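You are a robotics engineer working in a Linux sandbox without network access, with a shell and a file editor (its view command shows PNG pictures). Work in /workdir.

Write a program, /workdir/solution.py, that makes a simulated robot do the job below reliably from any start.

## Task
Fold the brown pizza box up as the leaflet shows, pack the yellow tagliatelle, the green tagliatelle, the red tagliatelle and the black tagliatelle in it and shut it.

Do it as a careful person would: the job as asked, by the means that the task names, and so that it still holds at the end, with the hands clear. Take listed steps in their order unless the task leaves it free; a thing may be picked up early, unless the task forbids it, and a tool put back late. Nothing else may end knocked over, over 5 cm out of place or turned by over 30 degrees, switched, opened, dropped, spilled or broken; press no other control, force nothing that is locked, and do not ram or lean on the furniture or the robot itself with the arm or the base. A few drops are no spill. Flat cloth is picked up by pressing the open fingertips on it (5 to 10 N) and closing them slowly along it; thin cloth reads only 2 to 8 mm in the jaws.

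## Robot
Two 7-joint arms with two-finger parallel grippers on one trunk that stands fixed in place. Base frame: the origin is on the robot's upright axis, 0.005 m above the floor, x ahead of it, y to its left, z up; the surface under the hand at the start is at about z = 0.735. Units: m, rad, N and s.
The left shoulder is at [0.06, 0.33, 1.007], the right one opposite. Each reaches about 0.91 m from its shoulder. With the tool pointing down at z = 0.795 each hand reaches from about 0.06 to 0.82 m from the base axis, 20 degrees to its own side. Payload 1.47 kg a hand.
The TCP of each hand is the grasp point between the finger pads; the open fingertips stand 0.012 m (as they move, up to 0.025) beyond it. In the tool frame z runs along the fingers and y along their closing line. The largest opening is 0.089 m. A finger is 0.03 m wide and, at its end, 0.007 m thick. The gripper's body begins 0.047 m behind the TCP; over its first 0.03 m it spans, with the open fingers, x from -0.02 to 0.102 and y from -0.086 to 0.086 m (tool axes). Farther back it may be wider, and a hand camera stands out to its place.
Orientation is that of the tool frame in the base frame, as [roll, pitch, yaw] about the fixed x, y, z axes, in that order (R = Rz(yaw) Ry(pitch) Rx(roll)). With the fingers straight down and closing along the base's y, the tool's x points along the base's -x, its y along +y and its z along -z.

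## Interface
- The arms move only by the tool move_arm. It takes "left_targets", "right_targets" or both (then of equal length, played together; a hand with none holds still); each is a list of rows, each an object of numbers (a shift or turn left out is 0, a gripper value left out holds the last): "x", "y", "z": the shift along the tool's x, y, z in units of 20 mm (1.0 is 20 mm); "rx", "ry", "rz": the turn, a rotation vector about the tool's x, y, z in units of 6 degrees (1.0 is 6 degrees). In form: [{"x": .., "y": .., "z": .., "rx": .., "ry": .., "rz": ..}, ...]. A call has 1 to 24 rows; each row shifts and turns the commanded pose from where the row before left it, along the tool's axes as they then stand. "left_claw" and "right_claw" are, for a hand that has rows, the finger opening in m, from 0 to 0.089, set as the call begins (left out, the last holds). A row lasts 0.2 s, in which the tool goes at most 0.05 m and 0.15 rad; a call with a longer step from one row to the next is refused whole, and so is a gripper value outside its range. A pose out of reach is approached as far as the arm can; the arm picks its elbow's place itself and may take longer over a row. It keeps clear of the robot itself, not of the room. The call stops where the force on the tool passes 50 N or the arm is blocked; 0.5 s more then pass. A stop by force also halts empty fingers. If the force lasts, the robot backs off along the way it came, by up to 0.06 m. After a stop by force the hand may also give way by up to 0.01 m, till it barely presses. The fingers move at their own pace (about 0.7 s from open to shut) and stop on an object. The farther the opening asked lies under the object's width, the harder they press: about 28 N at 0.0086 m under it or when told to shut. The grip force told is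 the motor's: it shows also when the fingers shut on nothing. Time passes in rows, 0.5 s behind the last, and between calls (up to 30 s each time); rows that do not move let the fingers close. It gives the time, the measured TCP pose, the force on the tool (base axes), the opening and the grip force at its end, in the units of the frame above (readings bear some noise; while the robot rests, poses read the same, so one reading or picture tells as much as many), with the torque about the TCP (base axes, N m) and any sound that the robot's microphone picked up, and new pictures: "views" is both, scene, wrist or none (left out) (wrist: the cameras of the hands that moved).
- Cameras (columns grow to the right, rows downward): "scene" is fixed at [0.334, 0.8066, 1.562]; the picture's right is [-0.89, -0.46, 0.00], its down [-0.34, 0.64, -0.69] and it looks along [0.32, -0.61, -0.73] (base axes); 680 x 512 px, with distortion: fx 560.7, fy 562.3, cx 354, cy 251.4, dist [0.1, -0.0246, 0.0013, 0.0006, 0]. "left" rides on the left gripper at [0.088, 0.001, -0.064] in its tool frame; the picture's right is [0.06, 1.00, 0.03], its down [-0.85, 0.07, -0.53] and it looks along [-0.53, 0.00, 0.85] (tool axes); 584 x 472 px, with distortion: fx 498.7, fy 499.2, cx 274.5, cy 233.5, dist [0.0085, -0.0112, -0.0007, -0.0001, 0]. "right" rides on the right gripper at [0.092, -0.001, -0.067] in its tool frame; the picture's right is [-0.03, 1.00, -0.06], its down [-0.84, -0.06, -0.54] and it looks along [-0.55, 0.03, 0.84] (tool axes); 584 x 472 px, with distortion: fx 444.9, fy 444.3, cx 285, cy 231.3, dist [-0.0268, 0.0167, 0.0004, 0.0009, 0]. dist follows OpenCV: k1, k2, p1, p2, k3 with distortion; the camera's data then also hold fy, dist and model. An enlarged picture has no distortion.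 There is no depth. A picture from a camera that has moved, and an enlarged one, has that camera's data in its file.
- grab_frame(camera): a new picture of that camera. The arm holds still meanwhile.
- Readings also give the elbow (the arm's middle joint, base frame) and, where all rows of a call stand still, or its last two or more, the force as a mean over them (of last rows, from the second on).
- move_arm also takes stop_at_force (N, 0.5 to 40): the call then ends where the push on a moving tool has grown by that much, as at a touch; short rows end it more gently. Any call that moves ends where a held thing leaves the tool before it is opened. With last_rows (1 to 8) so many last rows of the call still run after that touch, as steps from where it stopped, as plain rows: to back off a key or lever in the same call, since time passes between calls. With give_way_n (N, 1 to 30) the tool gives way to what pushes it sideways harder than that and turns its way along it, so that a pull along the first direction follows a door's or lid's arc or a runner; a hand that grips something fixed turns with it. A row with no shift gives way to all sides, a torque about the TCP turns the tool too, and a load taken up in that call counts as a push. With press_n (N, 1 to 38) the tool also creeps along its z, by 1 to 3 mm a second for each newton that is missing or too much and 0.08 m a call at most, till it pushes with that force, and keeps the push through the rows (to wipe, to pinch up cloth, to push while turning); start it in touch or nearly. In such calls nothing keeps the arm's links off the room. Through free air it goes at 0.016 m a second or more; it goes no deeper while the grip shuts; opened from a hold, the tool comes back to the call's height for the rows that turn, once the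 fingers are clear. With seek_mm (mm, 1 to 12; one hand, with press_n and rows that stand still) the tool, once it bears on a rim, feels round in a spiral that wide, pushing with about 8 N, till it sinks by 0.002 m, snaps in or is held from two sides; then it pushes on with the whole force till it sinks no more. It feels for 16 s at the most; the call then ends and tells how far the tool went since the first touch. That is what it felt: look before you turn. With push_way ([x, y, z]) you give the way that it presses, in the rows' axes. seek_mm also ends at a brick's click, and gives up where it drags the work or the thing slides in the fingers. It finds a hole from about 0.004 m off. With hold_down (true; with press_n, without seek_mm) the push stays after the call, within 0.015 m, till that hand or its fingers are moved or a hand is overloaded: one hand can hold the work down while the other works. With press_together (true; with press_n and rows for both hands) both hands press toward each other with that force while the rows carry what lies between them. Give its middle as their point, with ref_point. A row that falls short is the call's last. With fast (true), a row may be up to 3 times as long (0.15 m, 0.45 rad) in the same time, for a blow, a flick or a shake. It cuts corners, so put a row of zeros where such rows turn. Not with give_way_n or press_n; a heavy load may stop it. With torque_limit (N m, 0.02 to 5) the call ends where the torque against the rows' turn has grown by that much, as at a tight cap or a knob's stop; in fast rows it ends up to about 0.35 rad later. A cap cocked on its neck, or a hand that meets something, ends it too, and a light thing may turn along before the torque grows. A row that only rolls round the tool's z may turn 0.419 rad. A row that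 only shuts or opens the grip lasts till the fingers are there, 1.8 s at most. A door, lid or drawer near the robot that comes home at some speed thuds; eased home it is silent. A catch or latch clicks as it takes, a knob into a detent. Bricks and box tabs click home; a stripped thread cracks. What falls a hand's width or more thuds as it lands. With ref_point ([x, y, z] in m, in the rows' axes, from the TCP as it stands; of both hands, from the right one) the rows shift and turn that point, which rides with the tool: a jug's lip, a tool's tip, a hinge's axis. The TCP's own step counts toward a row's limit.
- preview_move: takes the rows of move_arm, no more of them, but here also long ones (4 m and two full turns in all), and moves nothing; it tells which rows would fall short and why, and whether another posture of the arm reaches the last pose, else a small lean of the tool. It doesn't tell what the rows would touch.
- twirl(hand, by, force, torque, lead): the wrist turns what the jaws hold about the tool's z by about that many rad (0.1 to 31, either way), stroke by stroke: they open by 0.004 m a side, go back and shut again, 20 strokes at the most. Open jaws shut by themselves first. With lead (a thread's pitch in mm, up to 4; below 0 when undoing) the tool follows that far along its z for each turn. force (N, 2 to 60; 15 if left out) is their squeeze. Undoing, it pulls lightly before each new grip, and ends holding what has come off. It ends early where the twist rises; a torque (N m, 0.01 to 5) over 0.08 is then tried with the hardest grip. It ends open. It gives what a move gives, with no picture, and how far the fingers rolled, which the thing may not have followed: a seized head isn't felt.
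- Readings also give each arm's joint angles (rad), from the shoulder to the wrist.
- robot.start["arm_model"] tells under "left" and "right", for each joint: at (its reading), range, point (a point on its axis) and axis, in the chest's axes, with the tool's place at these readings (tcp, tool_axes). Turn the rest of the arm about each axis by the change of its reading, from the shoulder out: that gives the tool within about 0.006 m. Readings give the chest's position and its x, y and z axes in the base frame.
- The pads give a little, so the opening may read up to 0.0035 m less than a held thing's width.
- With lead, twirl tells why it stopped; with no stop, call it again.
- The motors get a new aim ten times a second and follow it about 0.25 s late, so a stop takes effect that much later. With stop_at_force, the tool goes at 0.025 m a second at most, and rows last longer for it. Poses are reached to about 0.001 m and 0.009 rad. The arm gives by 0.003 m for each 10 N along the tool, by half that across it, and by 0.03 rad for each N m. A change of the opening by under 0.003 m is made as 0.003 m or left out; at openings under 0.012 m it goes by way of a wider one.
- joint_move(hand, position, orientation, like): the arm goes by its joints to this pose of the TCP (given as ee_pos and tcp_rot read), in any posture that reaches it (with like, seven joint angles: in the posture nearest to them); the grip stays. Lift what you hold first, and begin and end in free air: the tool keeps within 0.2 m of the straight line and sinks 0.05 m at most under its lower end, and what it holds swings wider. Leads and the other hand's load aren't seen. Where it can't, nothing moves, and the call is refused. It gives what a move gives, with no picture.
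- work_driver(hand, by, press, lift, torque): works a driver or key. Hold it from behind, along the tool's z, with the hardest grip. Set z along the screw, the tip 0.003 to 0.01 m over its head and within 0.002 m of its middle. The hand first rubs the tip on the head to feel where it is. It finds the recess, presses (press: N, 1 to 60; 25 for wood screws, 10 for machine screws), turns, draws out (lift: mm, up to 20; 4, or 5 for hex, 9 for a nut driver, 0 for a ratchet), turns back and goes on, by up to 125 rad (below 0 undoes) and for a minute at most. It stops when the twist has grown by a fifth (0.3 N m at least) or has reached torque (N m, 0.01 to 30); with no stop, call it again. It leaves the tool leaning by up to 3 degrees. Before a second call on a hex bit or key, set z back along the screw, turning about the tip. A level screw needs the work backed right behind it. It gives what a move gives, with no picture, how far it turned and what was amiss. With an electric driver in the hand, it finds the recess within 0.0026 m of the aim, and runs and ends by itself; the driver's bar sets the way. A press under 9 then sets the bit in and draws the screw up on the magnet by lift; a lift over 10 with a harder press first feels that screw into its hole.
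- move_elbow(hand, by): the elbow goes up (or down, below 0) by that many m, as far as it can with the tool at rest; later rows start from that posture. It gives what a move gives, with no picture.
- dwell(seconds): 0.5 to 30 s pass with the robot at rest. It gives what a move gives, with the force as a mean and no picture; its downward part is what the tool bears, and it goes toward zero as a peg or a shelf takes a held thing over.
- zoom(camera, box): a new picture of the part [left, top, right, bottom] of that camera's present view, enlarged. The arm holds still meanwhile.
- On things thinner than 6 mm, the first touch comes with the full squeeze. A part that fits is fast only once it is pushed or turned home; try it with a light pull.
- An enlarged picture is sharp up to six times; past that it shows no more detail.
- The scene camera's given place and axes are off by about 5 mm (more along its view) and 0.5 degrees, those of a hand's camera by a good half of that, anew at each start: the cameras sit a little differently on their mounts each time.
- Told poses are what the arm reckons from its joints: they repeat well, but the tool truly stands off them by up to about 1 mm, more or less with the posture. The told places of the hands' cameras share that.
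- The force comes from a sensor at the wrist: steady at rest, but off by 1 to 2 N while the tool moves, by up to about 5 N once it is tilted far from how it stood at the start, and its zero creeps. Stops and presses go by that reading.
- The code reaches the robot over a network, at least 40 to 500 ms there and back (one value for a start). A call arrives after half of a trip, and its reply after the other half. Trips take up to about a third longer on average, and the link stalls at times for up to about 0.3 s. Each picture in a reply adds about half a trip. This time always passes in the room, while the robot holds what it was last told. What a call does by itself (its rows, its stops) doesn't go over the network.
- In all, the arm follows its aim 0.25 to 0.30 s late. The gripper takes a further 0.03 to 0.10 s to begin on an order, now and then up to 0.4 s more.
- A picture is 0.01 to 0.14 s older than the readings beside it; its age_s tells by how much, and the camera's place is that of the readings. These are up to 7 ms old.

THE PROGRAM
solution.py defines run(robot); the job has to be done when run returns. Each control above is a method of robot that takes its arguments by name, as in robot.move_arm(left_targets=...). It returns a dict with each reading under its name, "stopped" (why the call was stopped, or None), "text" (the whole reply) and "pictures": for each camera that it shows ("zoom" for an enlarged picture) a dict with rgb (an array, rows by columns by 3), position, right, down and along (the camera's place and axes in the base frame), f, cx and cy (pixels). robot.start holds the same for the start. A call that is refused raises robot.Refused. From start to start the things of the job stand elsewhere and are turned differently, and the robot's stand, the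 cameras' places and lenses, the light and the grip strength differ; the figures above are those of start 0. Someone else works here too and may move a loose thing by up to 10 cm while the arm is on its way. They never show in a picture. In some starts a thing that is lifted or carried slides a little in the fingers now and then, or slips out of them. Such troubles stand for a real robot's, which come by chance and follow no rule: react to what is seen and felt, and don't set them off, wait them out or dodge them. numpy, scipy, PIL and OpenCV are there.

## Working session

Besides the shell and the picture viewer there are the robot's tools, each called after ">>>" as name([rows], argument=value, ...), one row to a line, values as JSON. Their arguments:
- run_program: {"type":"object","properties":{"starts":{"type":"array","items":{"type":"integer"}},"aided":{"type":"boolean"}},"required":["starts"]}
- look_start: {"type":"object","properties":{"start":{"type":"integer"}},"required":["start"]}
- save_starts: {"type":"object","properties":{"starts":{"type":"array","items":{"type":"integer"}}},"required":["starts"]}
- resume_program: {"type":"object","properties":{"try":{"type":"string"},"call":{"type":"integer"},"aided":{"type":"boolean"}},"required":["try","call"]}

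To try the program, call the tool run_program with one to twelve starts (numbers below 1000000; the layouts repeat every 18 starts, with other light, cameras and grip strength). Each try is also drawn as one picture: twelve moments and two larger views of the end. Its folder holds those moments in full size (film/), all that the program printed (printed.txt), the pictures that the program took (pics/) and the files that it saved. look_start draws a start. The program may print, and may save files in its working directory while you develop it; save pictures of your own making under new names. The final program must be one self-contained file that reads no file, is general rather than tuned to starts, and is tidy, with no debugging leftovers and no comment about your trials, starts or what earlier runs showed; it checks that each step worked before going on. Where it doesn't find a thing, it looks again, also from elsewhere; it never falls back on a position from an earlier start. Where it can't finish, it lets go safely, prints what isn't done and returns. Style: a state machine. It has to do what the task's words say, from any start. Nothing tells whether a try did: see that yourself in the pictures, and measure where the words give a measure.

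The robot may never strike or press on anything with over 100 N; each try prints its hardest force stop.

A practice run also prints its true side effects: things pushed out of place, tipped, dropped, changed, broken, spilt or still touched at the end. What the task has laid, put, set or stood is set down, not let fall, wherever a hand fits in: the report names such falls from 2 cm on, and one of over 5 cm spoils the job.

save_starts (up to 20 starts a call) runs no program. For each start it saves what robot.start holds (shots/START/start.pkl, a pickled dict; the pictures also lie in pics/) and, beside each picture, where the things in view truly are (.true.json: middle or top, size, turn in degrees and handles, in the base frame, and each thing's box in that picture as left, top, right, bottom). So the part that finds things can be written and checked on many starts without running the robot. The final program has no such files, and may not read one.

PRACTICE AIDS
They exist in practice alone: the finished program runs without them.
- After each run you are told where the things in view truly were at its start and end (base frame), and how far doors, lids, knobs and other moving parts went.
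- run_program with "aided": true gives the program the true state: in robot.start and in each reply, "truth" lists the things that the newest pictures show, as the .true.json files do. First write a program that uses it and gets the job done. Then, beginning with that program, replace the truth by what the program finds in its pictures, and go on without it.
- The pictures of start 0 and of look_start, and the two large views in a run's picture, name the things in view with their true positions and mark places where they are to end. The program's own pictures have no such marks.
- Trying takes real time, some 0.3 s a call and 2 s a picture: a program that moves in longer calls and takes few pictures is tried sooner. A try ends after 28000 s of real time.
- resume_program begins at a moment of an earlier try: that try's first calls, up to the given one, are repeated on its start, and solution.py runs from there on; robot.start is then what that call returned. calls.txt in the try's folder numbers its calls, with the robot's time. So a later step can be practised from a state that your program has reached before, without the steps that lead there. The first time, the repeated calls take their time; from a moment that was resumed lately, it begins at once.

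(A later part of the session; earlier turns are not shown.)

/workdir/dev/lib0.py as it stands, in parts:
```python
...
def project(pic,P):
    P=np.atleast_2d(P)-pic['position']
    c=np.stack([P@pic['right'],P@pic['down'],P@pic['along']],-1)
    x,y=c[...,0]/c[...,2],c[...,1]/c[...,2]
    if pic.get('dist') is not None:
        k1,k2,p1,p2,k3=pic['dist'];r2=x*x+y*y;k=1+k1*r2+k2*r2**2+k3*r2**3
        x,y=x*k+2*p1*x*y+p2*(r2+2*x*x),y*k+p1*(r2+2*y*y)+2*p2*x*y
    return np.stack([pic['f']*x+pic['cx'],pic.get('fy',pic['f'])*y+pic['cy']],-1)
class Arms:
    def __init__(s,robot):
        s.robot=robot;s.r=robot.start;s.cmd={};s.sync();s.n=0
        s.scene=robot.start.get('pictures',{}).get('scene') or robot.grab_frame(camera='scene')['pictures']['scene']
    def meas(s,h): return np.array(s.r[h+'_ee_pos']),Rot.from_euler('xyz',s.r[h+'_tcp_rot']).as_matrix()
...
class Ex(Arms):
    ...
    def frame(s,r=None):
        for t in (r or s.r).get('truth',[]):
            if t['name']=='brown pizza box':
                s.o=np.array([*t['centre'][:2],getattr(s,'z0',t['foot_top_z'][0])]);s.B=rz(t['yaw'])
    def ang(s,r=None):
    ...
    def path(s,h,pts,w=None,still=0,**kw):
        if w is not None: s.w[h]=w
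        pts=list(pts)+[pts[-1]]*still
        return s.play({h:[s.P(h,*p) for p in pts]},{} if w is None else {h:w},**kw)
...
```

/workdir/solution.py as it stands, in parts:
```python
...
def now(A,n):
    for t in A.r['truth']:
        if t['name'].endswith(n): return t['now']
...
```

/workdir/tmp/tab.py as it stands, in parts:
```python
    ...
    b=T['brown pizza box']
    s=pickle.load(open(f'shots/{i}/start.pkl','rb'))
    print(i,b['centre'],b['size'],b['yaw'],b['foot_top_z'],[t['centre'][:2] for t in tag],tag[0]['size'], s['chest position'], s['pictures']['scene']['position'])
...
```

>>> resume_program(try="010_start5", call=104, aided=true)

```text
start 5: the program ran to its end; ended at 218 s after 21 calls; force stops 0; side effects: gift box is still touched; picture: runs/011_start5/film.png
truly, at the start (base frame, m): brown pizza box middle [0.506, 0.111, 0.743], turned 4.0 degrees; tagliatelle middle [0.606, -0.122, 0.755], turned -168.0 degrees; brown pizza box inside top [0.506, 0.113, 0.744], turned 4.0 degrees; tagliatelle middle [0.66, -0.338, 0.755], turned 7.0 degrees; tagliatelle middle [0.719, -0.097, 0.755], turned 76.0 degrees; tagliatelle middle [0.727, -0.189, 0.755], turned -147.0 degrees; brown pizza box right back ear middle [0.605, 0.231, 0.743], turned to 0.0 degrees (shut 90.0, open 0.0); brown pizza box back wall middle [0.497, 0.224, 0.743], turned to -0.0 degrees (shut 90.0, open 0.0); brown pizza box right side middle [0.614, 0.119, 0.743], turned to -0.0 degrees (shut 90.0, open 0.0); brown pizza box right lid wing middle [0.586, 0.342, 0.743], turned to 0.0 degrees (shut 90.0, open 0.0); brown pizza box lid middle [0.489, 0.332, 0.743], turned to 0.0 degrees (shut 90.0, open 0.0); brown pizza box left back ear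 middle [0.389, 0.215, 0.743], turned to 0.0 degrees (shut 90.0, open 0.0); brown pizza box left side middle [0.398, 0.103, 0.743], turned to -0.0 degrees (shut 90.0, open 0.0); brown pizza box right front ear middle [0.622, 0.007, 0.743], turned to -0.0 degrees (shut 90.0, open 0.0); brown pizza box inner wall middle [0.519, -0.061, 0.743], turned to -0.0 degrees (shut 90.0, open 0.0); brown pizza box left lid wing middle [0.391, 0.327, 0.743], turned to 0.0 degrees (shut 90.0, open 0.0)
truly, at the end (base frame, m): brown pizza box middle [0.515, 0.118, 0.743], turned 5.0 degrees; brown pizza box inside top [0.515, 0.119, 0.744], turned 5.0 degrees; tagliatelle middle [0.719, -0.097, 0.755], turned 76.0 degrees; brown pizza box right back ear middle [0.611, 0.23, 0.767], turned to -44.7 degrees (shut 90.0, open 0.0); brown pizza box right side middle [0.599, 0.124, 0.769], turned to 83.3 degrees (shut 90.0, open 0.0); brown pizza box left side middle [0.407, 0.109, 0.743], turned to 0.0 degrees (shut 90.0, open 0.0); brown pizza box front wall middle [0.524, 0.005, 0.743], turned to 0.0 degrees (shut 90.0, open 0.0); brown pizza box back wall middle [0.506, 0.23, 0.743], turned to 0.0 degrees (shut 90.0, open 0.0); brown pizza box left front ear middle [0.417, -0.003, 0.743], turned to 0.0 degrees (shut 90.0, open 0.0); brown pizza box wall top middle [0.527, -0.025, 0.743], turned to -0.0 degrees (shut 90.0, open 0.0); brown pizza box left back ear middle [0.398, 0.221, 0.743], turned to 0.0 degrees (shut 90.0, open 0.0); brown pizza box right lid wing middle [0.594, 0.349, 0.743], turned to 0.0 degrees (shut 90.0, open 0.0); brown pizza box inner wall middle [0.529, -0.055, 0.743], turned to -0.0 degrees (shut 90.0, open 0.0); brown pizza box lid middle [0.497,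 0.338, 0.743], turned to -0.0 degrees (shut 90.0, open 0.0); brown pizza box left lid wing middle [0.399, 0.333, 0.743], turned to 0.0 degrees (shut 90.0, open 0.0); pizza box leaflet middle [0.892, 0.21, 0.874], turned -96.0 degrees
truly, parts that move: brown pizza box right back ear turns from 90 (shut) to 0 (open) degrees: 0 at the start, -78.9 to 1.1 on the way, -44.7 at the end; brown pizza box back wall turns from 90 (shut) to 0 (open) degrees: -0 at the start, -0 to -0 on the way, 0 at the end; brown pizza box right side turns from 90 (shut) to 0 (open) degrees: -0 at the start, -0 to 161.9 on the way, 83.3 at the end; brown pizza box right lid wing turns from 90 (shut) to 0 (open) degrees: 0 at the start, 0 to 0 on the way, 0 at the end; brown pizza box lid turns from 90 (shut) to 0 (open) degrees: 0 at the start, 0 to 0 on the way, -0 at the end; brown pizza box left back ear turns from 90 (shut) to 0 (open) degrees: 0 at the start, 0 to 0 on the way, 0 at the end; brown pizza box left side turns from 90 (shut) to 0 (open) degrees: -0 at the start, -0 to -0 on the way, 0 at the end; brown pizza box right front ear turns from 90 (shut) to 0 (open) degrees: -0 at the start, -78.9 to 1 on the way, -44.7 at the end
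```

```bash
cd /workdir; cat $(ls -d runs/*|tail -1)/log.txt
```

```text
fold a 88.2 c 98.0 44.8 F 2.9 0.8 []
dwell a 88.2 c 98.0 44.8 F 3.0 0.7 []
rel a 49.7 c 137.8 23.3 F -0.2 -0.4 []
fold a 119.5 c 65.2 43.0 F 4.5 -0.4 []
rel a 40.9 c 131.7 29.8 F -0.6 0.6 []
fold a 119.8 c 65.2 42.8 F 4.1 -0.2 []
rel a 41.4 c 131.5 30.3 F -0.4 0.8 []
fold a 140.2 c 51.3 32.3 F 8.9 6.1 []
rel a 51.0 c 124.2 36.0 F 0.4 1.8 []
fold a 149.1 c 46.0 25.8 F 5.7 24.7 []
rel a 69.8 c 115.1 44.1 F -3.6 8.4 []
fold a 161.6 c 43.5 17.7 F 1.2 29.1 []
rel a 82.5 c 115.6 39.0 F -0.5 -0.4 []
fold a 161.8 c 42.4 18.1 F -1.7 30.3 []
dwell a 161.9 c 42.6 18.0 F -1.6 30.3 []
rel a 83.3 c 115.3 39.8 F -0.6 -0.6 []
dwell a 83.3 c 115.3 39.9 F -0.8 -0.6 []
```

```bash
cd /workdir
cat > tmp/maps.py <<'E'
import sys,json;sys.path.insert(0,'dev')
from lib0 import *
s=400
xs=np.arange(1.1,0.3,-1/s);ys=np.arange(0.75,-0.55,-1/s)
Y,X=np.meshgrid(ys,xs);ims=[]
for i in range(18):
    st=pickle.load(open(f'shots/{i}/start.pkl','rb'));pic=st['pictures']['scene']
    z=json.load(open(f'shots/{i}/pics/000_scene.true.json'))['things'][0]['foot_top_z'][0]
    u=project(pic,np.stack([X,Y,0*X+z],-1)).astype(np.float32)
    w=cv2.remap(pic['rgb'],u[...,0],u[...,1],cv2.INTER_LINEAR)
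    for x in np.arange(0.4,1.0,0.1): cv2.line(w,(0,int((1.1-x)*s)),(999,int((1.1-x)*s)),(0,0,255) if abs(x-.4)<.01 or abs(x-.8)<.01 else (90,90,90),1)
    cv2.line(w,(int(.75*s),0),(int(.75*s),999),(0,0,255),1)
    cv2.putText(w,str(i),(5,20),0,0.7,(255,0,0),2);ims.append(w)
ims+=[ims[0]*0]*2
Image.fromarray(np.vstack([np.hstack(ims[k*4:k*4+4]) for k in range(5)])).save('tmp/m.png')
E
python3 tmp/maps.py
```

```text
(no output)
```

View /workdir/tmp/m.png

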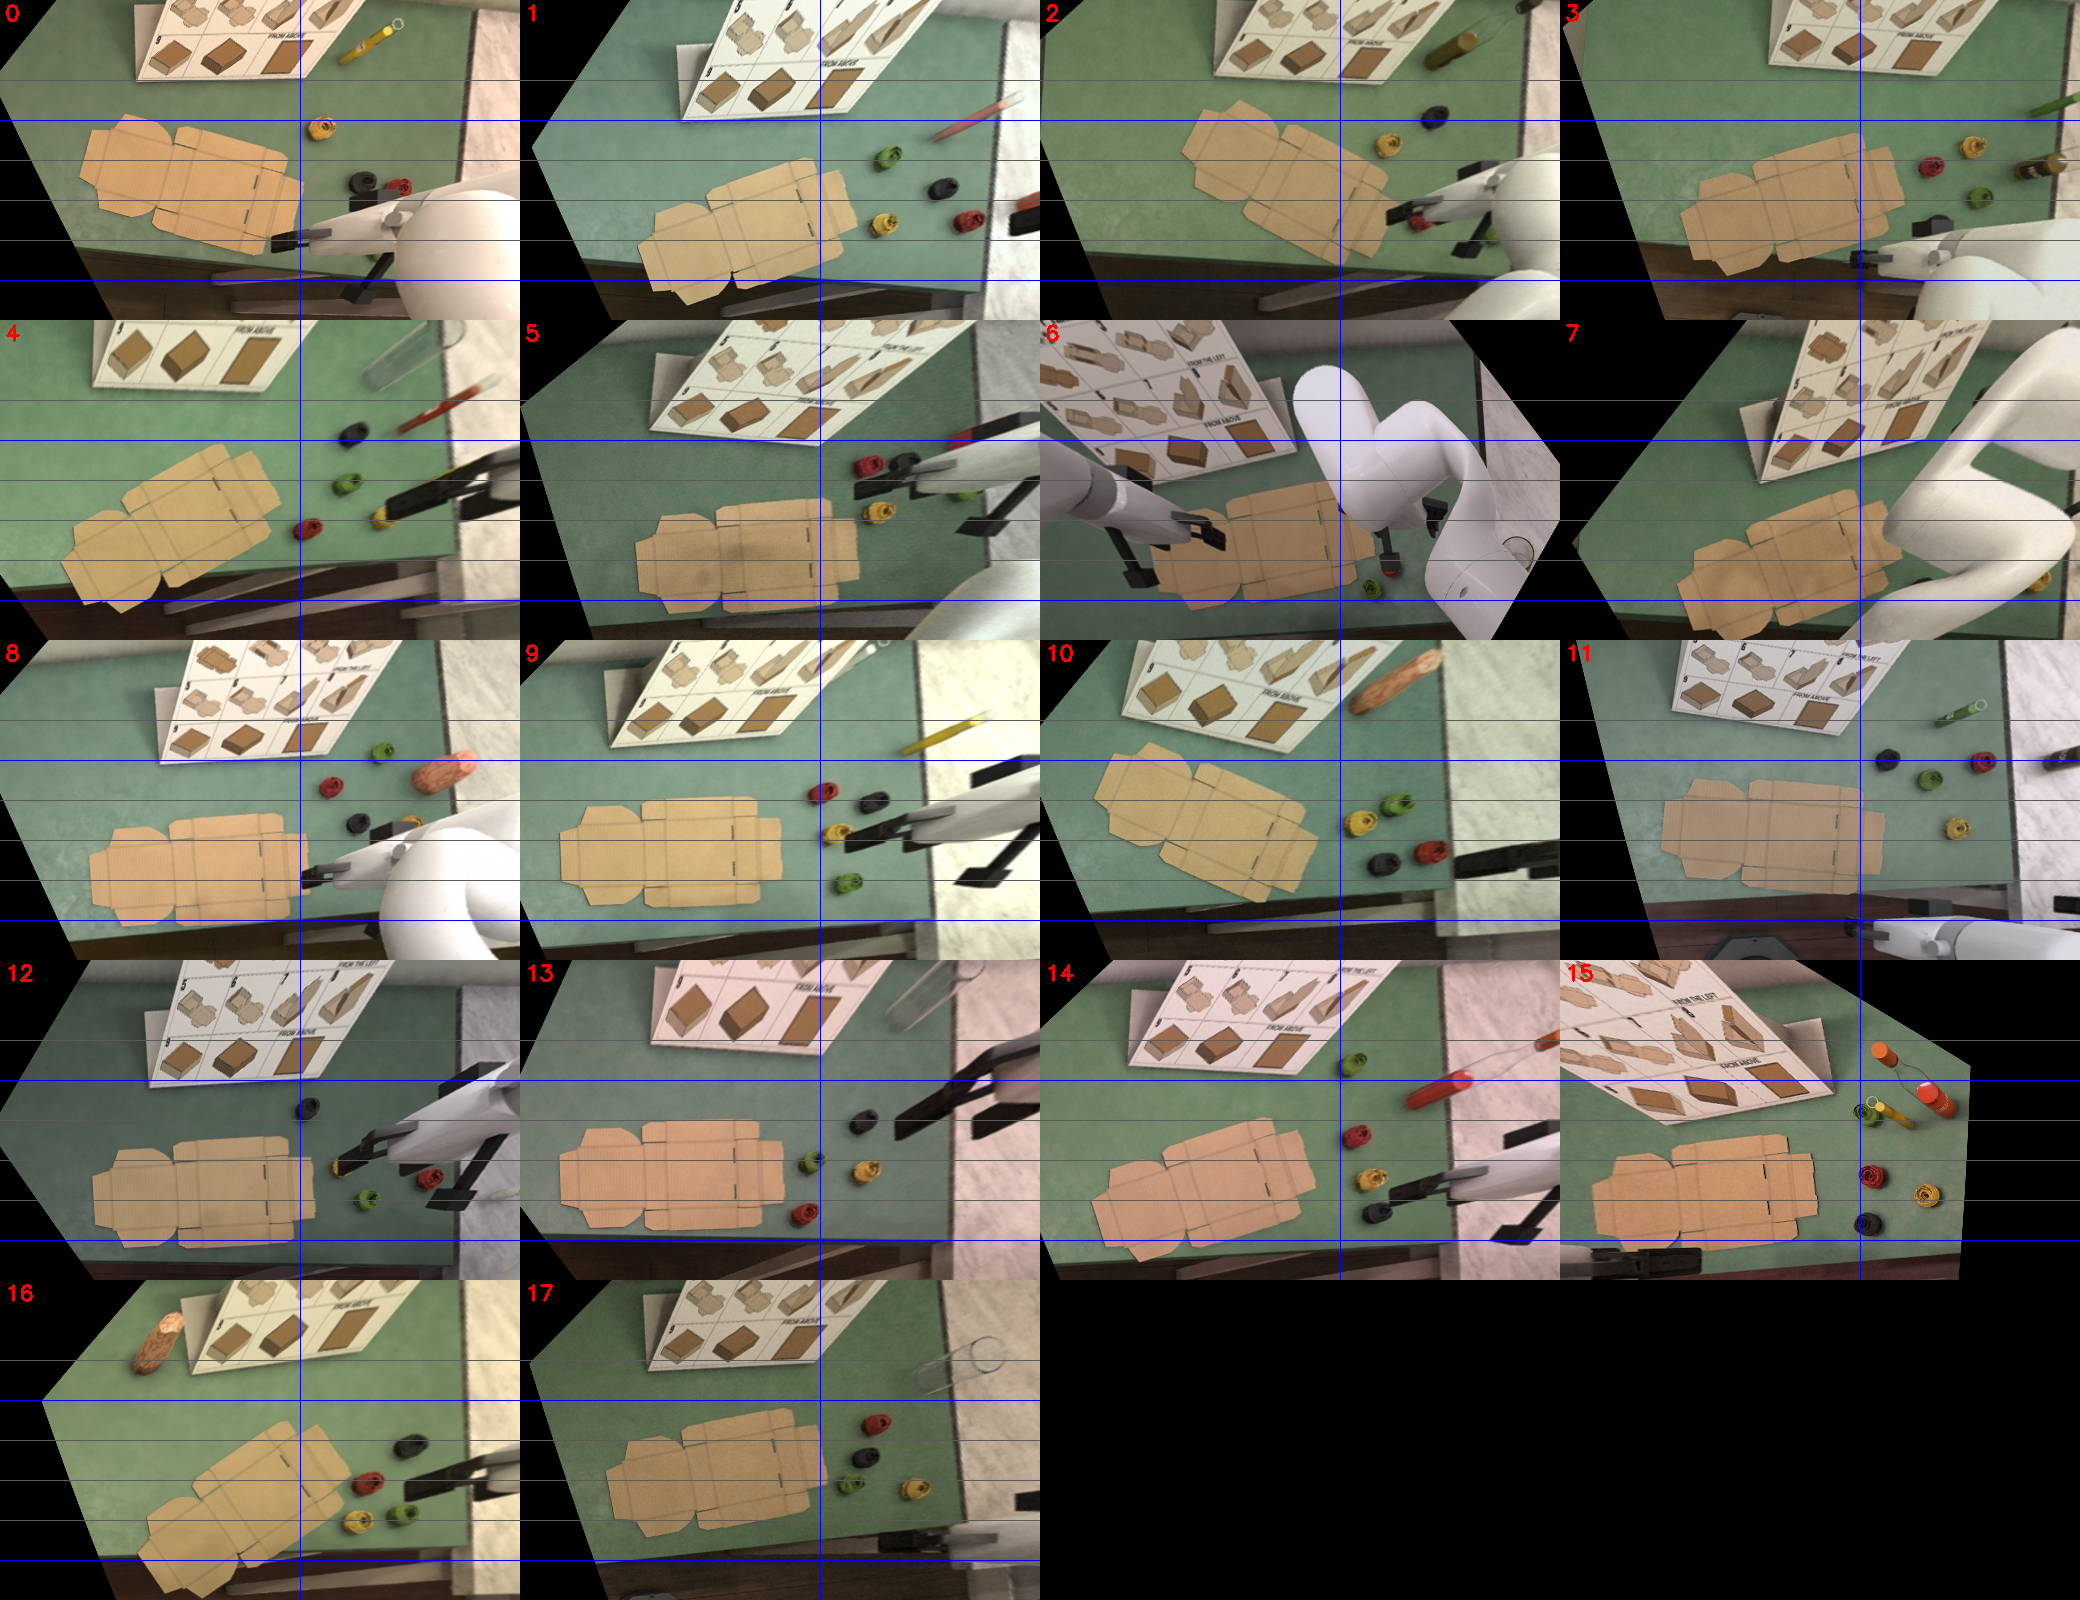

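```bash
cd /workdir && mkdir -p src && cat > src/a_head.py <<'E'
"""Fold the pizza box as its leaflet shows, pack the four tagliatelle nests in it and shut it.

Lengths are in millimetres and angles in degrees. The box's frame has its origin on the table under
the middle of the bottom panel, y toward the lid and z up.
"""
import cv2
import numpy as np
from scipy import ndimage
from scipy.optimize import least_squares
from scipy.spatial.transform import Rotation

X, Y, Z = np.eye(3)


class Failed(Exception):
    """A step that did not work."""


def vec(*values):
    return np.array(values, float)


def unit(v):
    return v / np.linalg.norm(v)


def cos(angle):
    return np.cos(np.radians(angle))


def sin(angle):
    return np.sin(np.radians(angle))


def bearing(x, y):
    return np.degrees(np.arctan2(y, x))


def turn(axis, angle):
    return Rotation.from_rotvec(unit(np.asarray(axis, float)) * np.radians(angle)).as_matrix()


def span(start, end, step):
    """Values from start (left out) to end, at most step apart."""
    return np.linspace(start, end, max(1, int(np.ceil(abs(end - start) / step))) + 1)[1:]


class Frame:
    """A place and heading on the table."""

    def __init__(self, origin, yaw):
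        self.origin, self.yaw, self.axes = np.array(origin, float), yaw, turn(Z, yaw)

    def world(self, points):
        return np.asarray(points, float) @ self.axes.T + self.origin

    def local(self, points):
        return (np.asarray(points, float) - self.origin) @ self.axes


E
cat > src/b_arms.py <<'E'
# ---------------------------------------------------------------- the hands

SHOULDERS = {"left": vec(60, 330, 1007), "right": vec(60, -330, 1007)}
WRIST_REACH = 632.0
WIDE_OPEN = 89.0
TIP_THICKNESS, BACK_THICKNESS, BACK_START = 6.3, 14.0, 8.0


def finger_length(opening):
    """How far the fingertips stand beyond the TCP; they swing on links 55 mm long."""
    return np.sqrt(55.0 ** 2 - (opening / 2 - 9.0) ** 2) - 30.0


def downward(yaw, lean=0.0, toward=-X):
    """The tool pointing down, turned by yaw, with the wrist leaning toward a level direction."""
    return turn(np.cross(Z, toward), lean) @ turn(Z, yaw) @ np.diag([-1.0, 1.0, -1.0])


class Link:
    """The robot and its latest readings."""

    def __init__(self, robot):
        self.robot, self.reading = robot, robot.start
        self.heard = ""

    def move(self, **arguments):
        self.reading = self.robot.move_arm(**arguments)
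        self.heard += " ".join(line for line in self.reading["text"].splitlines() if "click" in line)
        return self.reading["stopped"]


class Hand:
    """One gripper, moved by the point between its fingertips."""

    def __init__(self, link, name):
        self.link, self.name = link, name
        self.opening = self.width
        self.loaded = False
        self.aim, self.aim_axes = self.tcp, self.axes

    def read(self, key):
        return np.array(self.link.reading[f"{self.name}_{key}"], float)

    @property
    def tcp(self):
        return self.read("ee_pos") * 1000

    @property
    def axes(self):
        return Rotation.from_euler("xyz", self.read("tcp_rot")).as_matrix()

    @property
    def width(self):
        return float(self.read("gripper_width")) * 1000

    @property
    def tip(self):
        return self.tcp + self.axes[:, 2] * finger_length(self.width)

    @property
    def aim_tip(self):
        return self.aim + self.aim_axes[:, 2] * finger_length(self.opening)

    @property
    def force(self):
        return self.read("mean force" if f"{self.name}_mean force" in self.link.reading else "force")

    def wrist_distance(self, tip, axes):
        """How far the wrist joint is from the shoulder with the shut fingertips at this pose."""
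        along = axes[:, 2]
        rest = SHOULDERS[self.name] - (tip - 272.0 * along)
        return np.hypot(rest @ along, np.linalg.norm(rest - (rest @ along) * along) - 76.0)

    def trust_reading(self, share=1.0):
        """Draws the pose that the rows start from toward the measured one; for an unloaded hand."""
        error = Rotation.from_matrix(self.aim_axes.T @ self.axes).as_rotvec()
        self.aim = self.aim + share * (self.tcp - self.aim)
        self.aim_axes = self.aim_axes @ Rotation.from_rotvec(share * error).as_matrix()
        self.loaded = False

    def rows(self, poses, step=45.0, twist=8.0):
        """The rows that lead through these (tip, axes) poses."""
        rows = []
        for tip, axes in poses:
            shift = tip - axes[:, 2] * finger_length(self.opening) - self.aim
            rotation = np.degrees(Rotation.from_matrix(self.aim_axes.T @ axes).as_rotvec())
            count = int(max(1, np.ceil(np.linalg.norm(shift) / step), np.ceil(np.linalg.norm(rotation) / twist)))
            for _ in range(count):
                values = [*(self.aim_axes.T @ shift / count / 20), *(rotation / count / 6)]
                rows.append(dict(zip(("x", "y", "z", "rx", "ry", "rz"), map(float, values))))
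                self.aim = self.aim + shift / count
                self.aim_axes = self.aim_axes @ Rotation.from_rotvec(np.radians(rotation) / count).as_matrix()
        return rows

    def play(self, rows, **options):
        for first in range(0, len(rows), 24):
            stopped = self.link.move(**{f"{self.name}_targets": rows[first:first + 24]}, **options)
            if stopped:
                self.trust_reading()
                return stopped
        return None

    def follow(self, poses, opening=None, step=45.0, rest=0, **options):
        """Moves through the poses; gives the reason if the move was stopped."""
        if opening is not None:
            self.opening = opening
            options[f"{self.name}_claw"] = opening / 1000
        return self.play(self.rows(poses, step) + [{}] * rest, **options)

    def travel(self, poses, opening=None, **options):
        """Moves through free air."""
        if self.follow(poses, opening, **options):
            raise Failed(f"the {self.name} hand was stopped on its way")
        missed = np.linalg.norm(self.tcp - self.aim)
        self.trust_reading(1.0 if self.loaded or missed > 2 else 0.5)
        return missed

    def spin(self, angle):
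        """Rolls the tool about its own axis, counterclockwise from above."""
        count = int(np.ceil(abs(angle) / 23))
        if count:
            self.aim_axes = self.aim_axes @ turn(Z, -angle)
            self.play([{"rz": -angle / count / 6}] * count)
            self.trust_reading()

    def feel(self, shift, force=3.0, step=2.0):
        """Creeps by the shift till the tool touches something; tells whether it did."""
        return bool(self.follow([(self.aim_tip + shift, self.aim_axes)], step=step, stop_at_force=force))

    def press(self, direction, force, poses=(), rest=0, **options):
        """Pushes in a direction with a force while it moves through the poses."""
        way = [float(value) for value in self.aim_axes.T @ unit(direction)]
        stopped = self.follow(poses, rest=rest, press_n=force, push_way=way, **options)
        self.loaded = True
        return stopped

    def withdraw(self, *shifts):
        """Leaves a contact by shifts, each from where the hand is aimed now."""
        self.travel([(self.aim_tip + shift, self.aim_axes) for shift in shifts], step=20.0)


E
cat > dev/hooks.py <<'E'

# ================= dev hooks
import pickle
from PIL import Image
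LOG=open('log.txt','w')
SH={'left side':'Ls','right side':'Rs','left front ear':'LFe','right front ear':'RFe','left back ear':'LBe','right back ear':'RBe','front wall':'F','wall top':'T','inner wall':'I','back wall':'B','lid':'Lid','left lid wing':'Lw','right lid wing':'Rw'}
def log(*a):
    LOG.write(' '.join(str(x) for x in a)+'\n');LOG.flush()
def fm(v,n=0): return '('+' '.join(f'{x:.{n}f}' for x in v)+')'
def tr(r):
    o=''
    for t in r.get('truth',[]):
        if t['name']=='brown pizza box': o+=f"box{fm(np.array(t['centre'])*1000)}{t['yaw']:.0f} "+(f"tilt{t['tilt']} " if t['tilt'] else '')
    for t in sorted(r.get('truth',[]),key=lambda t:t['name']):
        if 'now' in t and abs(t['now'])>1.4: o+=f"{SH.get(t['name'][16:],t['name'][16:])}={t['now']:.0f} "
    return o
def extra(r):
    e=[l for l in r['text'].split('\n') if not l.startswith(('t:','left_','right_','chest','left joints allow','right joints allow'))]
    return ' '.join(x.replace('the force on the tool changed by as much as was asked','F|').split('|')[0][:170] for x in e)
CALLS=open('all.txt','w');NC=[0]
class Spy:
    def __init__(s,robot): s._r=robot;s.start=robot.start;s.Refused=robot.Refused;s.last=robot.start
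    def __getattr__(s,n):
        def f(**k):
            r=getattr(s._r,n)(**k);NC[0]+=1;s.last=r
            o=f"{NC[0]} {n} t{r.get('t')} "
            for h in('left','right'):
                if h+'_targets' in k and n=='move_arm':
                    o+=f"{h[0]}[{len(k[h+'_targets'])}] {fm(np.array(r[h+'_ee_pos'])*1000)} F{fm(r[h+'_force'],1)} w{r[h+'_gripper_width']*1000:.0f} q{fm(r[h+'_joint angles'],1)} "
            CALLS.write(o+tr(r)+extra(r)+'\n');CALLS.flush()
            e=extra(r)
            if n=='move_arm' and e and not e.endswith('F') : log('   !',NC[0],e)
            return r
        return f
def note(job,tag,*hands):
    o=f"{NC[0]} t{job.link.reading['t']:.0f} {tag} "
    for h in hands: o+=f"{h.name[0]}{fm(job.box.local(h.tip),1)} F{fm(job.box.axes.T@h.force,1)} "+(f"w{h.width:.1f} " if h.width>0.5 else '')
    log(o+tr(job.link.robot.last))
def _proj(pic,P):
    P=P-np.array(pic['position'])*1000;return np.array([P@pic['right'],P@pic['down']])/(P@pic['along'])*pic['f']+[pic['cx'],pic['cy']]
def shot(job,name,at=(0,0,30),half=190):
    rb=job.link.robot
    if not hasattr(job,'_sc'): job._sc=rb.start.get('pictures',{}).get('scene') or rb.grab_frame(camera='scene')['pictures']['scene']
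    P=job.box.world(at);u=_proj(job._sc,P);w=half/np.linalg.norm(P-np.array(job._sc['position'])*1000)*job._sc['f']
    r=rb.zoom(camera='scene',box=[int(max(0,u[0]-w)),int(max(0,u[1]-w*.75)),int(min(679,u[0]+w)),int(min(511,u[1]+w*.75))])
    Image.fromarray(r['pictures']['zoom']['rgb']).save(f's{NC[0]:03d}_{name}.png')
def true_box(r,z=None):
    T={t['name']:t for t in r['truth']};b=T['brown pizza box']
    return Frame([b['centre'][0]*1000,b['centre'][1]*1000,b['foot_top_z'][0]*1000 if z is None else z],b['yaw'])
E
cat > dev/e3.py <<'E'
CARD=3.0
class Job:
    def __init__(s,robot):
        s.link=Link(robot);s.left=Hand(s.link,'left');s.right=Hand(s.link,'right');s.box=true_box(robot.start)
    def locate(s): s.box=true_box(s.link.robot.last,s.box.origin[2])
    def pose(s,p,axes): return s.box.world(p),s.box.axes@axes
    def yaw_of(s,hand,axes):
        a=bearing(axes[1,1]-axes[0,0],-axes[0,1]-axes[1,0])
        return (a+35)%360-35 if hand is s.left else (a-35)%360-325
    def hover(s,hand,p,axes,height,opening=0):
        tip,A=s.pose(p,axes);top=s.box.origin[2]+height
        here=hand.aim_tip;d=s.yaw_of(hand,A)-s.yaw_of(hand,hand.aim_axes)
        up=[(vec(*here[:2],top),hand.aim_axes)] if here[2]<top-3 else []
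        if abs(d)>50:
            if up: hand.travel(up);up=[]
            hand.spin(d)
        m=hand.travel(up+[(vec(*tip[:2],max(top,tip[2])),A),(tip,A)],opening)
        if m>2: hand.travel([(tip,A)])
    def reaching(s,hand,points,yaw,toward,least=0):
        for lean in range(least,50,2):
            axes=downward(yaw,lean,toward)
            if all(hand.wrist_distance(*s.pose(p,axes))<WRIST_REACH for p in points): break
        return axes
    def hold(s,hand,xy,axes,force,height=80):
        low=16*abs(axes[2,0])+TIP_THICKNESS*abs(axes[2,1])
        s.hover(hand,vec(*xy,CARD+low+5),axes,height)
        hand.press(-Z,force,rest=10,hold_down=True);note(s,'hold',hand)
    def let_go(s,hand):
        hand.withdraw(15*Z,30*Z,70*Z);note(s,'letgo',hand)
    def pry(s,hand,hinge,out,length,axes,angle,force,height=70):
        s.hover(hand,hinge+(length+TIP_THICKNESS+7)*out+5*Z,axes,height)
        O=s.box.axes@out
        if not hand.feel(-9*Z): hand.travel([(vec(*hand.aim_tip[:2],s.box.origin[2]+0.3),hand.aim_axes)])
        note(s,'table',hand)
        ok=hand.feel(-16*O-0.3*Z,5);note(s,f'edge {ok}',hand)
        start=hand.aim_tip;A=hand.aim_axes
        hand.press(-O,force*0.7,rest=1);note(s,'press',hand)
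        way=O*cos(angle/2)+Z*sin(angle/2)
        arc=lambda a:(start+length*((cos(a)-1)*O+sin(a)*Z),A)
        hand.press(-way,force,[arc(a) for a in span(0,angle,3.5)],rest=2);note(s,'pried',hand)
        way=O*cos(angle)+Z*sin(angle)
        hand.withdraw(12*way,30*way,30*way+15*O);note(s,'free',hand)
    def behind(s,a,length):
        u,n=vec(cos(a),sin(a)),vec(sin(a),-cos(a))
        if a<=90:
            c=length*u+1.5*n+vec(BACK_THICKNESS,1.5-20);c[1]=max(c[1],2.0);return c
        return (length-20+8*(a-90)/90)*u+n*(1.5+max(TIP_THICKNESS*n[0],BACK_THICKNESS*n[0]-BACK_START*n[1]))+vec(0,1.5)
    def fold(s,hand,hinge,out,length,axes,angle,rest):
        def at(a,more=0):
            c=s.behind(a,length);return s.pose(hinge+(c[0]+more)*out+c[1]*Z,axes)
        p,A=at(10,9)
        hand.travel([(p+25*Z,A),(p,A)])
        hand.follow([at(a) for a in span(5,angle,9)],rest=2);note(s,'folded',hand)
        back=[at(a) for a in span(angle,rest,14)]
        p,A=at(rest,8)
        hand.travel(back+[(p,A),(p+50*Z,A)]);note(s,'rest',hand)
    def ear(s,hand,sx,sy,axes,angle):
        def at(e,more=0,z=32):
            d=vec(-sin(e)*sx,cos(e)*sy,0);m=vec(cos(e)*sx,sin(e)*sy,0)
            return vec(88*sx,83*sy,z)+38*d+(17+more)*m
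        s.hover(hand,at(0,25),axes,85)
        hand.follow([s.pose(at(e),axes) for e in [0,*span(0,angle,12)]],step=12,rest=2);note(s,'ear',hand)
        hand.travel([s.pose(at(e),axes) for e in span(angle,60,20)]+[s.pose(at(60,0,85),axes)]);note(s,'rest',hand)
    def slide(s,goal):
        L,R=s.left,s.right
        pl,pr=vec(0,215,0),vec(0,-172,0)
        al=downward(0)
        al=s.box.axes.T@al
        ar=s.box.axes.T@downward(0,12,-X)
        s.hold(R,pr[:2],ar,6);s.hold(L,pl[:2]+[20,0],al,6)
        ll,lr=s.box.local(L.aim_tip),s.box.local(R.aim_tip)
        n=14
        fs=[Frame(s.box.origin+(goal.origin-s.box.origin)*k,s.box.yaw+(goal.yaw-s.box.yaw)*k) for k in span(0,1,1/n)]
        for part in (fs[:4],fs[4:]):
            s.link.move(left_targets=L.rows([(f.world(ll),L.aim_axes) for f in part]),right_targets=R.rows([(f.world(lr),R.aim_axes) for f in part]));note(s,'slid',L,R)
        s.let_go(L);s.let_go(R);s.locate()
E
cat > dev/r.py <<'E'
def run(robot):
    s=Job(Spy(robot));L,R=s.left,s.right
    s.slide(Frame([565,270,s.box.origin[2]],4))
    s.hold(R,(0,-25),downward(-300,35,vec(-0.5,-0.87,0)),33,60)
    for sx in (1,-1):
        s.locate()
        s.pry(L,vec(81.5*sx,-20,0),sx*X,54,downward(270),42,18,80)
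        s.fold(L,vec(81.5*sx,55,0),sx*X,54,downward(270),135,60)
        if sx>0: L.travel([s.pose((-148,60,80),downward(270))])
    for sx in (-1,1): s.ear(L,sx,1,downward(270),140)
    L.travel([s.pose((0,200,120),downward(270))])
    shot(s,'ears')
E
cat > dev/mk.sh <<'E'
cd /workdir; cat src/a_head.py src/b_arms.py dev/hooks.py dev/e3.py dev/r.py > solution.py; python3 -m py_compile solution.py; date
E
cat > dev/lg.sh <<'E'
cd /workdir; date; cat $(ls -d runs/*|tail -1)/log.txt
E
sh dev/mk.sh
```

```text
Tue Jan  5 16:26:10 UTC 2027
```

>>> run_program(starts=[4], aided=true)

```text
start 4: the program ran to its end; ended at 89 s after 42 calls; force stops 1, the hardest at 50 N; side effects: gift box is still touched; picture: runs/012_start4/film.png
truly, at the start (base frame, m): brown pizza box middle [0.61, 0.265, 0.74], turned 29.0 degrees; tagliatelle middle [0.6, -0.186, 0.752], turned 76.0 degrees; brown pizza box inside top [0.609, 0.266, 0.742], turned 29.0 degrees; tagliatelle middle [0.681, -0.094, 0.752], turned -146.0 degrees; tagliatelle middle [0.57, 0.007, 0.752], turned 27.0 degrees; tagliatelle middle [0.799, -0.108, 0.752], turned -153.0 degrees; brown pizza box left back ear middle [0.461, 0.311, 0.74], turned to 0.0 degrees (shut 90.0, open 0.0); brown pizza box left side middle [0.515, 0.213, 0.74], turned to 0.0 degrees (shut 90.0, open 0.0); brown pizza box left lid wing middle [0.416, 0.415, 0.74], turned to 0.0 degrees (shut 90.0, open 0.0); brown pizza box back wall middle [0.555, 0.364, 0.74], turned to -0.0 degrees (shut 90.0, open 0.0); yellow salt vial middle [0.68, -0.29, 0.794], turned -80.0 degrees; brown pizza box left front ear middle [0.569, 0.114, 0.74], turned to -0.0 degrees (shut 90.0, open 0.0); brown pizza box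 lid middle [0.503, 0.459, 0.74], turned to -0.0 degrees (shut 90.0, open 0.0); brown pizza box front wall middle [0.664, 0.166, 0.74], turned to -0.0 degrees (shut 90.0, open 0.0); brown pizza box right back ear middle [0.65, 0.416, 0.74], turned to 0.0 degrees (shut 90.0, open 0.0); brown pizza box wall top middle [0.679, 0.139, 0.74], turned to -0.0 degrees (shut 90.0, open 0.0)
truly, at the end (base frame, m): brown pizza box middle [0.583, 0.271, 0.74], turned 12.0 degrees; brown pizza box inside top [0.583, 0.272, 0.742], turned 12.0 degrees; tagliatelle middle [0.57, 0.007, 0.752], turned 27.0 degrees; tagliatelle middle [0.799, -0.108, 0.752], turned -153.0 degrees; brown pizza box front wall middle [0.606, 0.16, 0.74], turned to 0.0 degrees (shut 90.0, open 0.0); brown pizza box wall top middle [0.613, 0.13, 0.74], turned to -0.1 degrees (shut 90.0, open 0.0); brown pizza box left side middle [0.477, 0.248, 0.74], turned to 0.0 degrees (shut 90.0, open 0.0); brown pizza box left front ear middle [0.501, 0.138, 0.74], turned to 0.0 degrees (shut 90.0, open 0.0); brown pizza box right side middle [0.689, 0.293, 0.74], turned to 0.3 degrees (shut 90.0, open 0.0); brown pizza box inner wall middle [0.619, 0.102, 0.74], turned to 0.1 degrees (shut 90.0, open 0.0); brown pizza box right front ear middle [0.712, 0.182, 0.74], turned to 0.0 degrees (shut 90.0, open 0.0); brown pizza box lid middle [0.538, 0.487, 0.74], turned to -0.0 degrees (shut 90.0, open 0.0); brown pizza box back wall middle [0.56, 0.381, 0.74], turned to -0.0 degrees (shut 90.0, open 0.0); brown pizza box left lid wing middle [0.442, 0.471, 0.74], turned to 0.0 degrees (shut 90.0, open 0.0); brown pizza box right lid wing middle [0.633, 0.51, 0.74], turned to 0.1 degrees (shut 90.0, open 0.0); brown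 pizza box left back ear middle [0.455, 0.359, 0.74], turned to 0.0 degrees (shut 90.0, open 0.0)
truly, parts that move: brown pizza box left back ear turns from 90 (shut) to 0 (open) degrees: 0 at the start, 0 to 0 on the way, 0 at the end; brown pizza box left side turns from 90 (shut) to 0 (open) degrees: 0 at the start, -2.3 to 0 on the way, 0 at the end; brown pizza box left lid wing turns from 90 (shut) to 0 (open) degrees: 0 at the start, 0 to 0 on the way, 0 at the end; brown pizza box back wall turns from 90 (shut) to 0 (open) degrees: -0 at the start, -0 to 0.3 on the way, -0 at the end; brown pizza box left front ear turns from 90 (shut) to 0 (open) degrees: -0 at the start, -0 to -0 on the way, 0 at the end; brown pizza box lid turns from 90 (shut) to 0 (open) degrees: -0 at the start, -0 to -0 on the way, -0 at the end; brown pizza box front wall turns from 90 (shut) to 0 (open) degrees: -0 at the start, -0 to 0.1 on the way, 0 at the end; brown pizza box right back ear turns from 90 (shut) to 0 (open) degrees: 0 at the start, 0 to 0.3 on the way, 0.3 at the end
```

```bash
sh /workdir/dev/lg.sh
```

```text
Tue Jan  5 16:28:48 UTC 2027
   ! 1 right hand out of reach, approached as far as the arm can: row 10 (row 10: the arm is stretched; short by 0.01 m and 0.0 rad)
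   ! 2 right hand out of reach, approached as far as the arm can: row 2 (row 2: the arm is stretched; short by 0.024 m and 0.0 rad)
3 t7 hold r(-4.6 -173.2 5.5) F(0.2 -0.1 0.3) box(610 265 740)29 
5 t12 hold l(19.6 214.6 2.4) F(-1.6 1.2 4.9) box(610 266 740)29 
6 t13 slid l(35.0 217.3 2.6) F(-2.6 -0.0 6.6) r(-34.9 -163.3 5.7) F(2.6 -1.0 4.7) box(602 266 740)24 
7 t16 slid l(71.6 212.8 2.6) F(-1.8 0.8 6.3) r(-112.5 -130.0 5.5) F(2.8 -1.0 5.5) box(579 266 740)11 
8 t17 letgo l(71.3 212.7 69.3) F(0.1 0.3 0.0) box(578 266 740)11 
9 t19 letgo r(-114.9 -129.0 71.2) F(-0.1 -0.0 -0.7) box(578 265 740)10 
12 t26 hold r(3.8 -23.9 10.6) F(-7.4 -4.3 22.2) box(581 268 740)11 
16 t36 table l(149.2 -20.4 -0.2) F(0.7 0.1 1.0) box(582 269 740)10 
17 t38 edge True l(141.5 -20.1 -0.1) F(1.4 -0.6 0.3) box(582 269 740)10 
18 t38 press l(140.9 -20.1 1.1) F(8.2 -2.0 -0.2) box(582 269 740)10 Rs=2 
   ! 19 stops so far: 1, the hardest at 50 N stopped in row 4 (right hand): the force on the tool passed its limit at 50 N (the readings are from after the stop); the commanded pose is now the measured one
19 t40 pried l(139.6 -18.8 7.3) F(0.0 0.0 1.5) box(579 269 740)11 
   ! 20 stops so far: 1, the hardest at 50 N
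20 t42 free l(176.1 -18.3 27.8) F(-0.1 0.0 -0.1) box(579 269 740)11 
   ! 21 stops so far: 1, the hardest at 50 N
   ! 22 stops so far: 1, the hardest at 50 N
22 t47 folded l(58.3 55.3 32.4) F(0.2 -0.0 0.1) box(579 269 740)11 
   ! 23 stops so far: 1, the hardest at 50 N
23 t50 rest l(131.2 55.1 77.5) F(0.0 0.2 0.3) box(579 269 740)11 
   ! 24 stops so far: 1, the hardest at 50 N
   ! 25 stops so far: 1, the hardest at 50 N
   ! 26 stops so far: 1, the hardest at 50 N
   ! 27 stops so far: 1, the hardest at 50 N
27 t56 table l(-148.9 -20.3 0.0) F(-0.0 -0.1 -0.1) box(579 269 740)11 
28 t58 edge True l(-138.8 -20.8 2.0) F(1.0 0.0 3.8) box(579 269 740)11 
   ! 29 stops so far: 1, the hardest at 50 N
29 t59 press l(-135.1 -20.9 1.8) F(-3.2 -0.6 5.2) box(580 269 741)11 Ls=-2 
   ! 30 stops so far: 1, the hardest at 50 N
30 t62 pried l(-90.1 -21.1 17.4) F(-16.5 0.4 -2.0) box(581 268 740)12 
   ! 31 stops so far: 1, the hardest at 50 N
31 t64 free l(-118.6 -21.1 42.0) F(0.2 -0.0 0.1) box(581 269 740)12 
   ! 32 stops so far: 1, the hardest at 50 N
   ! 33 stops so far: 1, the hardest at 50 N
33 t70 folded l(-58.7 55.2 32.5) F(0.4 -0.0 -0.2) box(582 269 740)12 
   ! 34 stops so far: 1, the hardest at 50 N
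34 t72 rest l(-130.7 54.7 78.0) F(-0.0 -0.1 -0.3) box(582 269 740)12 
   ! 35 stops so far: 1, the hardest at 50 N
   ! 36 stops so far: 1, the hardest at 50 N
36 t78 ear l(-50.2 65.9 32.5) F(0.1 0.1 -0.0) box(582 270 740)12 
   ! 37 stops so far: 1, the hardest at 50 N
37 t80 rest l(-63.7 117.6 84.8) F(-0.1 -0.2 -0.2) box(582 270 740)12 
   ! 38 stops so far: 1, the hardest at 50 N
   ! 39 stops so far: 1, the hardest at 50 N
39 t86 ear l(51.1 65.3 32.4) F(0.1 -0.1 -0.2) box(583 270 740)12 
   ! 40 stops so far: 1, the hardest at 50 N
40 t88 rest l(63.0 117.3 85.3) F(0.1 -0.0 -0.1) box(583 270 740)12 
   ! 41 stops so far: 1, the hardest at 50 N
```

```bash
cd /workdir && python3 - <<'E'
s=open('dev/hooks.py').read()
s=s.replace("'right joints allow'))]","'right joints allow','stops so far'))]")
s=s.replace("            CALLS.write(o+tr(r)","                elif h+'_force' in r and np.linalg.norm(r[h+'_force'])>2: o+=f\"{h[0]}F{fm(r[h+'_force'],1)} \"\n            CALLS.write(o+tr(r)")
s=s.replace("    log(o+tr(job.link.robot.last))","    for h in (job.left,job.right):\n        if h not in hands and np.linalg.norm(h.force)>2: o+=f\"{h.name[0]}F{fm(job.box.axes.T@h.force)} \"\n    log(o+tr(job.link.robot.last))")
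open('dev/hooks.py','w').write(s)
E
cat > dev/r.py <<'E'
def run(robot):
    s=Job(Spy(robot));L,R=s.left,s.right
    note(s,'start',L,R);log(s.link.reading['right_joint angles'],R.wrist_distance(R.tip,R.axes))
    O=s.box.axes@X;hand=L;length=54;angle=42
    start=hand.aim_tip;A=hand.aim_axes
    hand.press(-O,11,rest=2);note(s,'press',L,R)
    way=O*cos(angle/2)+Z*sin(angle/2)
    arc=lambda a:(start+length*((cos(a)-1)*O+sin(a)*Z),A)
    for a in span(0,21,3.5):
        if hand.press(-way,16,[arc(a)],rest=1): break
        note(s,'pried',L,R)
    shot(s,'x')
E
sh dev/mk.sh
```

```text
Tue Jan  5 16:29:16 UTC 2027
```

>>> resume_program(try="012_start4", call=17, aided=true)

```text
start 4: the program ran to its end; ended at 45 s after 9 calls; force stops 0; side effects: gift box is still touched; gift box right side is still touched; picture: runs/013_start4/film.png
truly, at the start (base frame, m): brown pizza box middle [0.61, 0.265, 0.74], turned 29.0 degrees; tagliatelle middle [0.6, -0.186, 0.752], turned 76.0 degrees; brown pizza box inside top [0.609, 0.266, 0.742], turned 29.0 degrees; tagliatelle middle [0.681, -0.094, 0.752], turned -146.0 degrees; tagliatelle middle [0.57, 0.007, 0.752], turned 27.0 degrees; tagliatelle middle [0.799, -0.108, 0.752], turned -153.0 degrees; brown pizza box left back ear middle [0.461, 0.311, 0.74], turned to 0.0 degrees (shut 90.0, open 0.0); brown pizza box left side middle [0.515, 0.213, 0.74], turned to 0.0 degrees (shut 90.0, open 0.0); brown pizza box left lid wing middle [0.416, 0.415, 0.74], turned to 0.0 degrees (shut 90.0, open 0.0); brown pizza box back wall middle [0.555, 0.364, 0.74], turned to -0.0 degrees (shut 90.0, open 0.0); yellow salt vial middle [0.68, -0.29, 0.794], turned -80.0 degrees; brown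 pizza box left front ear middle [0.569, 0.114, 0.74], turned to -0.0 degrees (shut 90.0, open 0.0); brown pizza box lid middle [0.503, 0.459, 0.74], turned to -0.0 degrees (shut 90.0, open 0.0); brown pizza box front wall middle [0.664, 0.166, 0.74], turned to -0.0 degrees (shut 90.0, open 0.0); brown pizza box right back ear middle [0.65, 0.416, 0.74], turned to 0.0 degrees (shut 90.0, open 0.0); brown pizza box wall top middle [0.679, 0.139, 0.74], turned to -0.0 degrees (shut 90.0, open 0.0)
truly, at the end (base frame, m): brown pizza box middle [0.581, 0.269, 0.74], turned 11.0 degrees; brown pizza box inside top [0.58, 0.271, 0.742], turned 11.0 degrees; tagliatelle middle [0.57, 0.007, 0.752], turned 27.0 degrees; tagliatelle middle [0.799, -0.108, 0.752], turned -153.0 degrees; brown pizza box right side middle [0.684, 0.289, 0.752], turned to 25.7 degrees (shut 90.0, open 0.0); brown pizza box front wall middle [0.602, 0.158, 0.74], turned to 0.0 degrees (shut 90.0, open 0.0); brown pizza box right front ear middle [0.706, 0.179, 0.752], turned to 0.0 degrees (shut 90.0, open 0.0); brown pizza box wall top middle [0.608, 0.129, 0.74], turned to -0.1 degrees (shut 90.0, open 0.0); brown pizza box left side middle [0.475, 0.249, 0.74], turned to 0.0 degrees (shut 90.0, open 0.0); brown pizza box left front ear middle [0.496, 0.138, 0.74], turned to 0.0 degrees (shut 90.0, open 0.0); brown pizza box inner wall middle [0.614, 0.1, 0.74], turned to 0.1 degrees (shut 90.0, open 0.0); brown pizza box right back ear middle [0.663, 0.4, 0.752], turned to 0.0 degrees (shut 90.0, open 0.0); brown pizza box back wall middle [0.559, 0.38, 0.74], turned to 0.0 degrees (shut 90.0, open 0.0); brown pizza box left back ear middle [0.453, 0.359, 0.74], turned to 0.0 degrees (shut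 90.0, open 0.0); brown pizza box right lid wing middle [0.634, 0.508, 0.74], turned to 0.0 degrees (shut 90.0, open 0.0); brown pizza box lid middle [0.539, 0.486, 0.74], turned to -0.0 degrees (shut 90.0, open 0.0)
truly, parts that move: brown pizza box left back ear turns from 90 (shut) to 0 (open) degrees: 0 at the start, 0 to 0 on the way, 0 at the end; brown pizza box left side turns from 90 (shut) to 0 (open) degrees: 0 at the start, 0 to 0 on the way, 0 at the end; brown pizza box left lid wing turns from 90 (shut) to 0 (open) degrees: 0 at the start, 0 to 0 on the way, 0 at the end; brown pizza box back wall turns from 90 (shut) to 0 (open) degrees: -0 at the start, -0 to -0 on the way, 0 at the end; brown pizza box left front ear turns from 90 (shut) to 0 (open) degrees: -0 at the start, -0 to -0 on the way, 0 at the end; brown pizza box lid turns from 90 (shut) to 0 (open) degrees: -0 at the start, -0 to -0 on the way, -0 at the end; brown pizza box front wall turns from 90 (shut) to 0 (open) degrees: -0 at the start, -0 to -0 on the way, 0 at the end; brown pizza box right back ear turns from 90 (shut) to 0 (open) degrees: 0 at the start, 0 to 0 on the way, 0 at the end
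```

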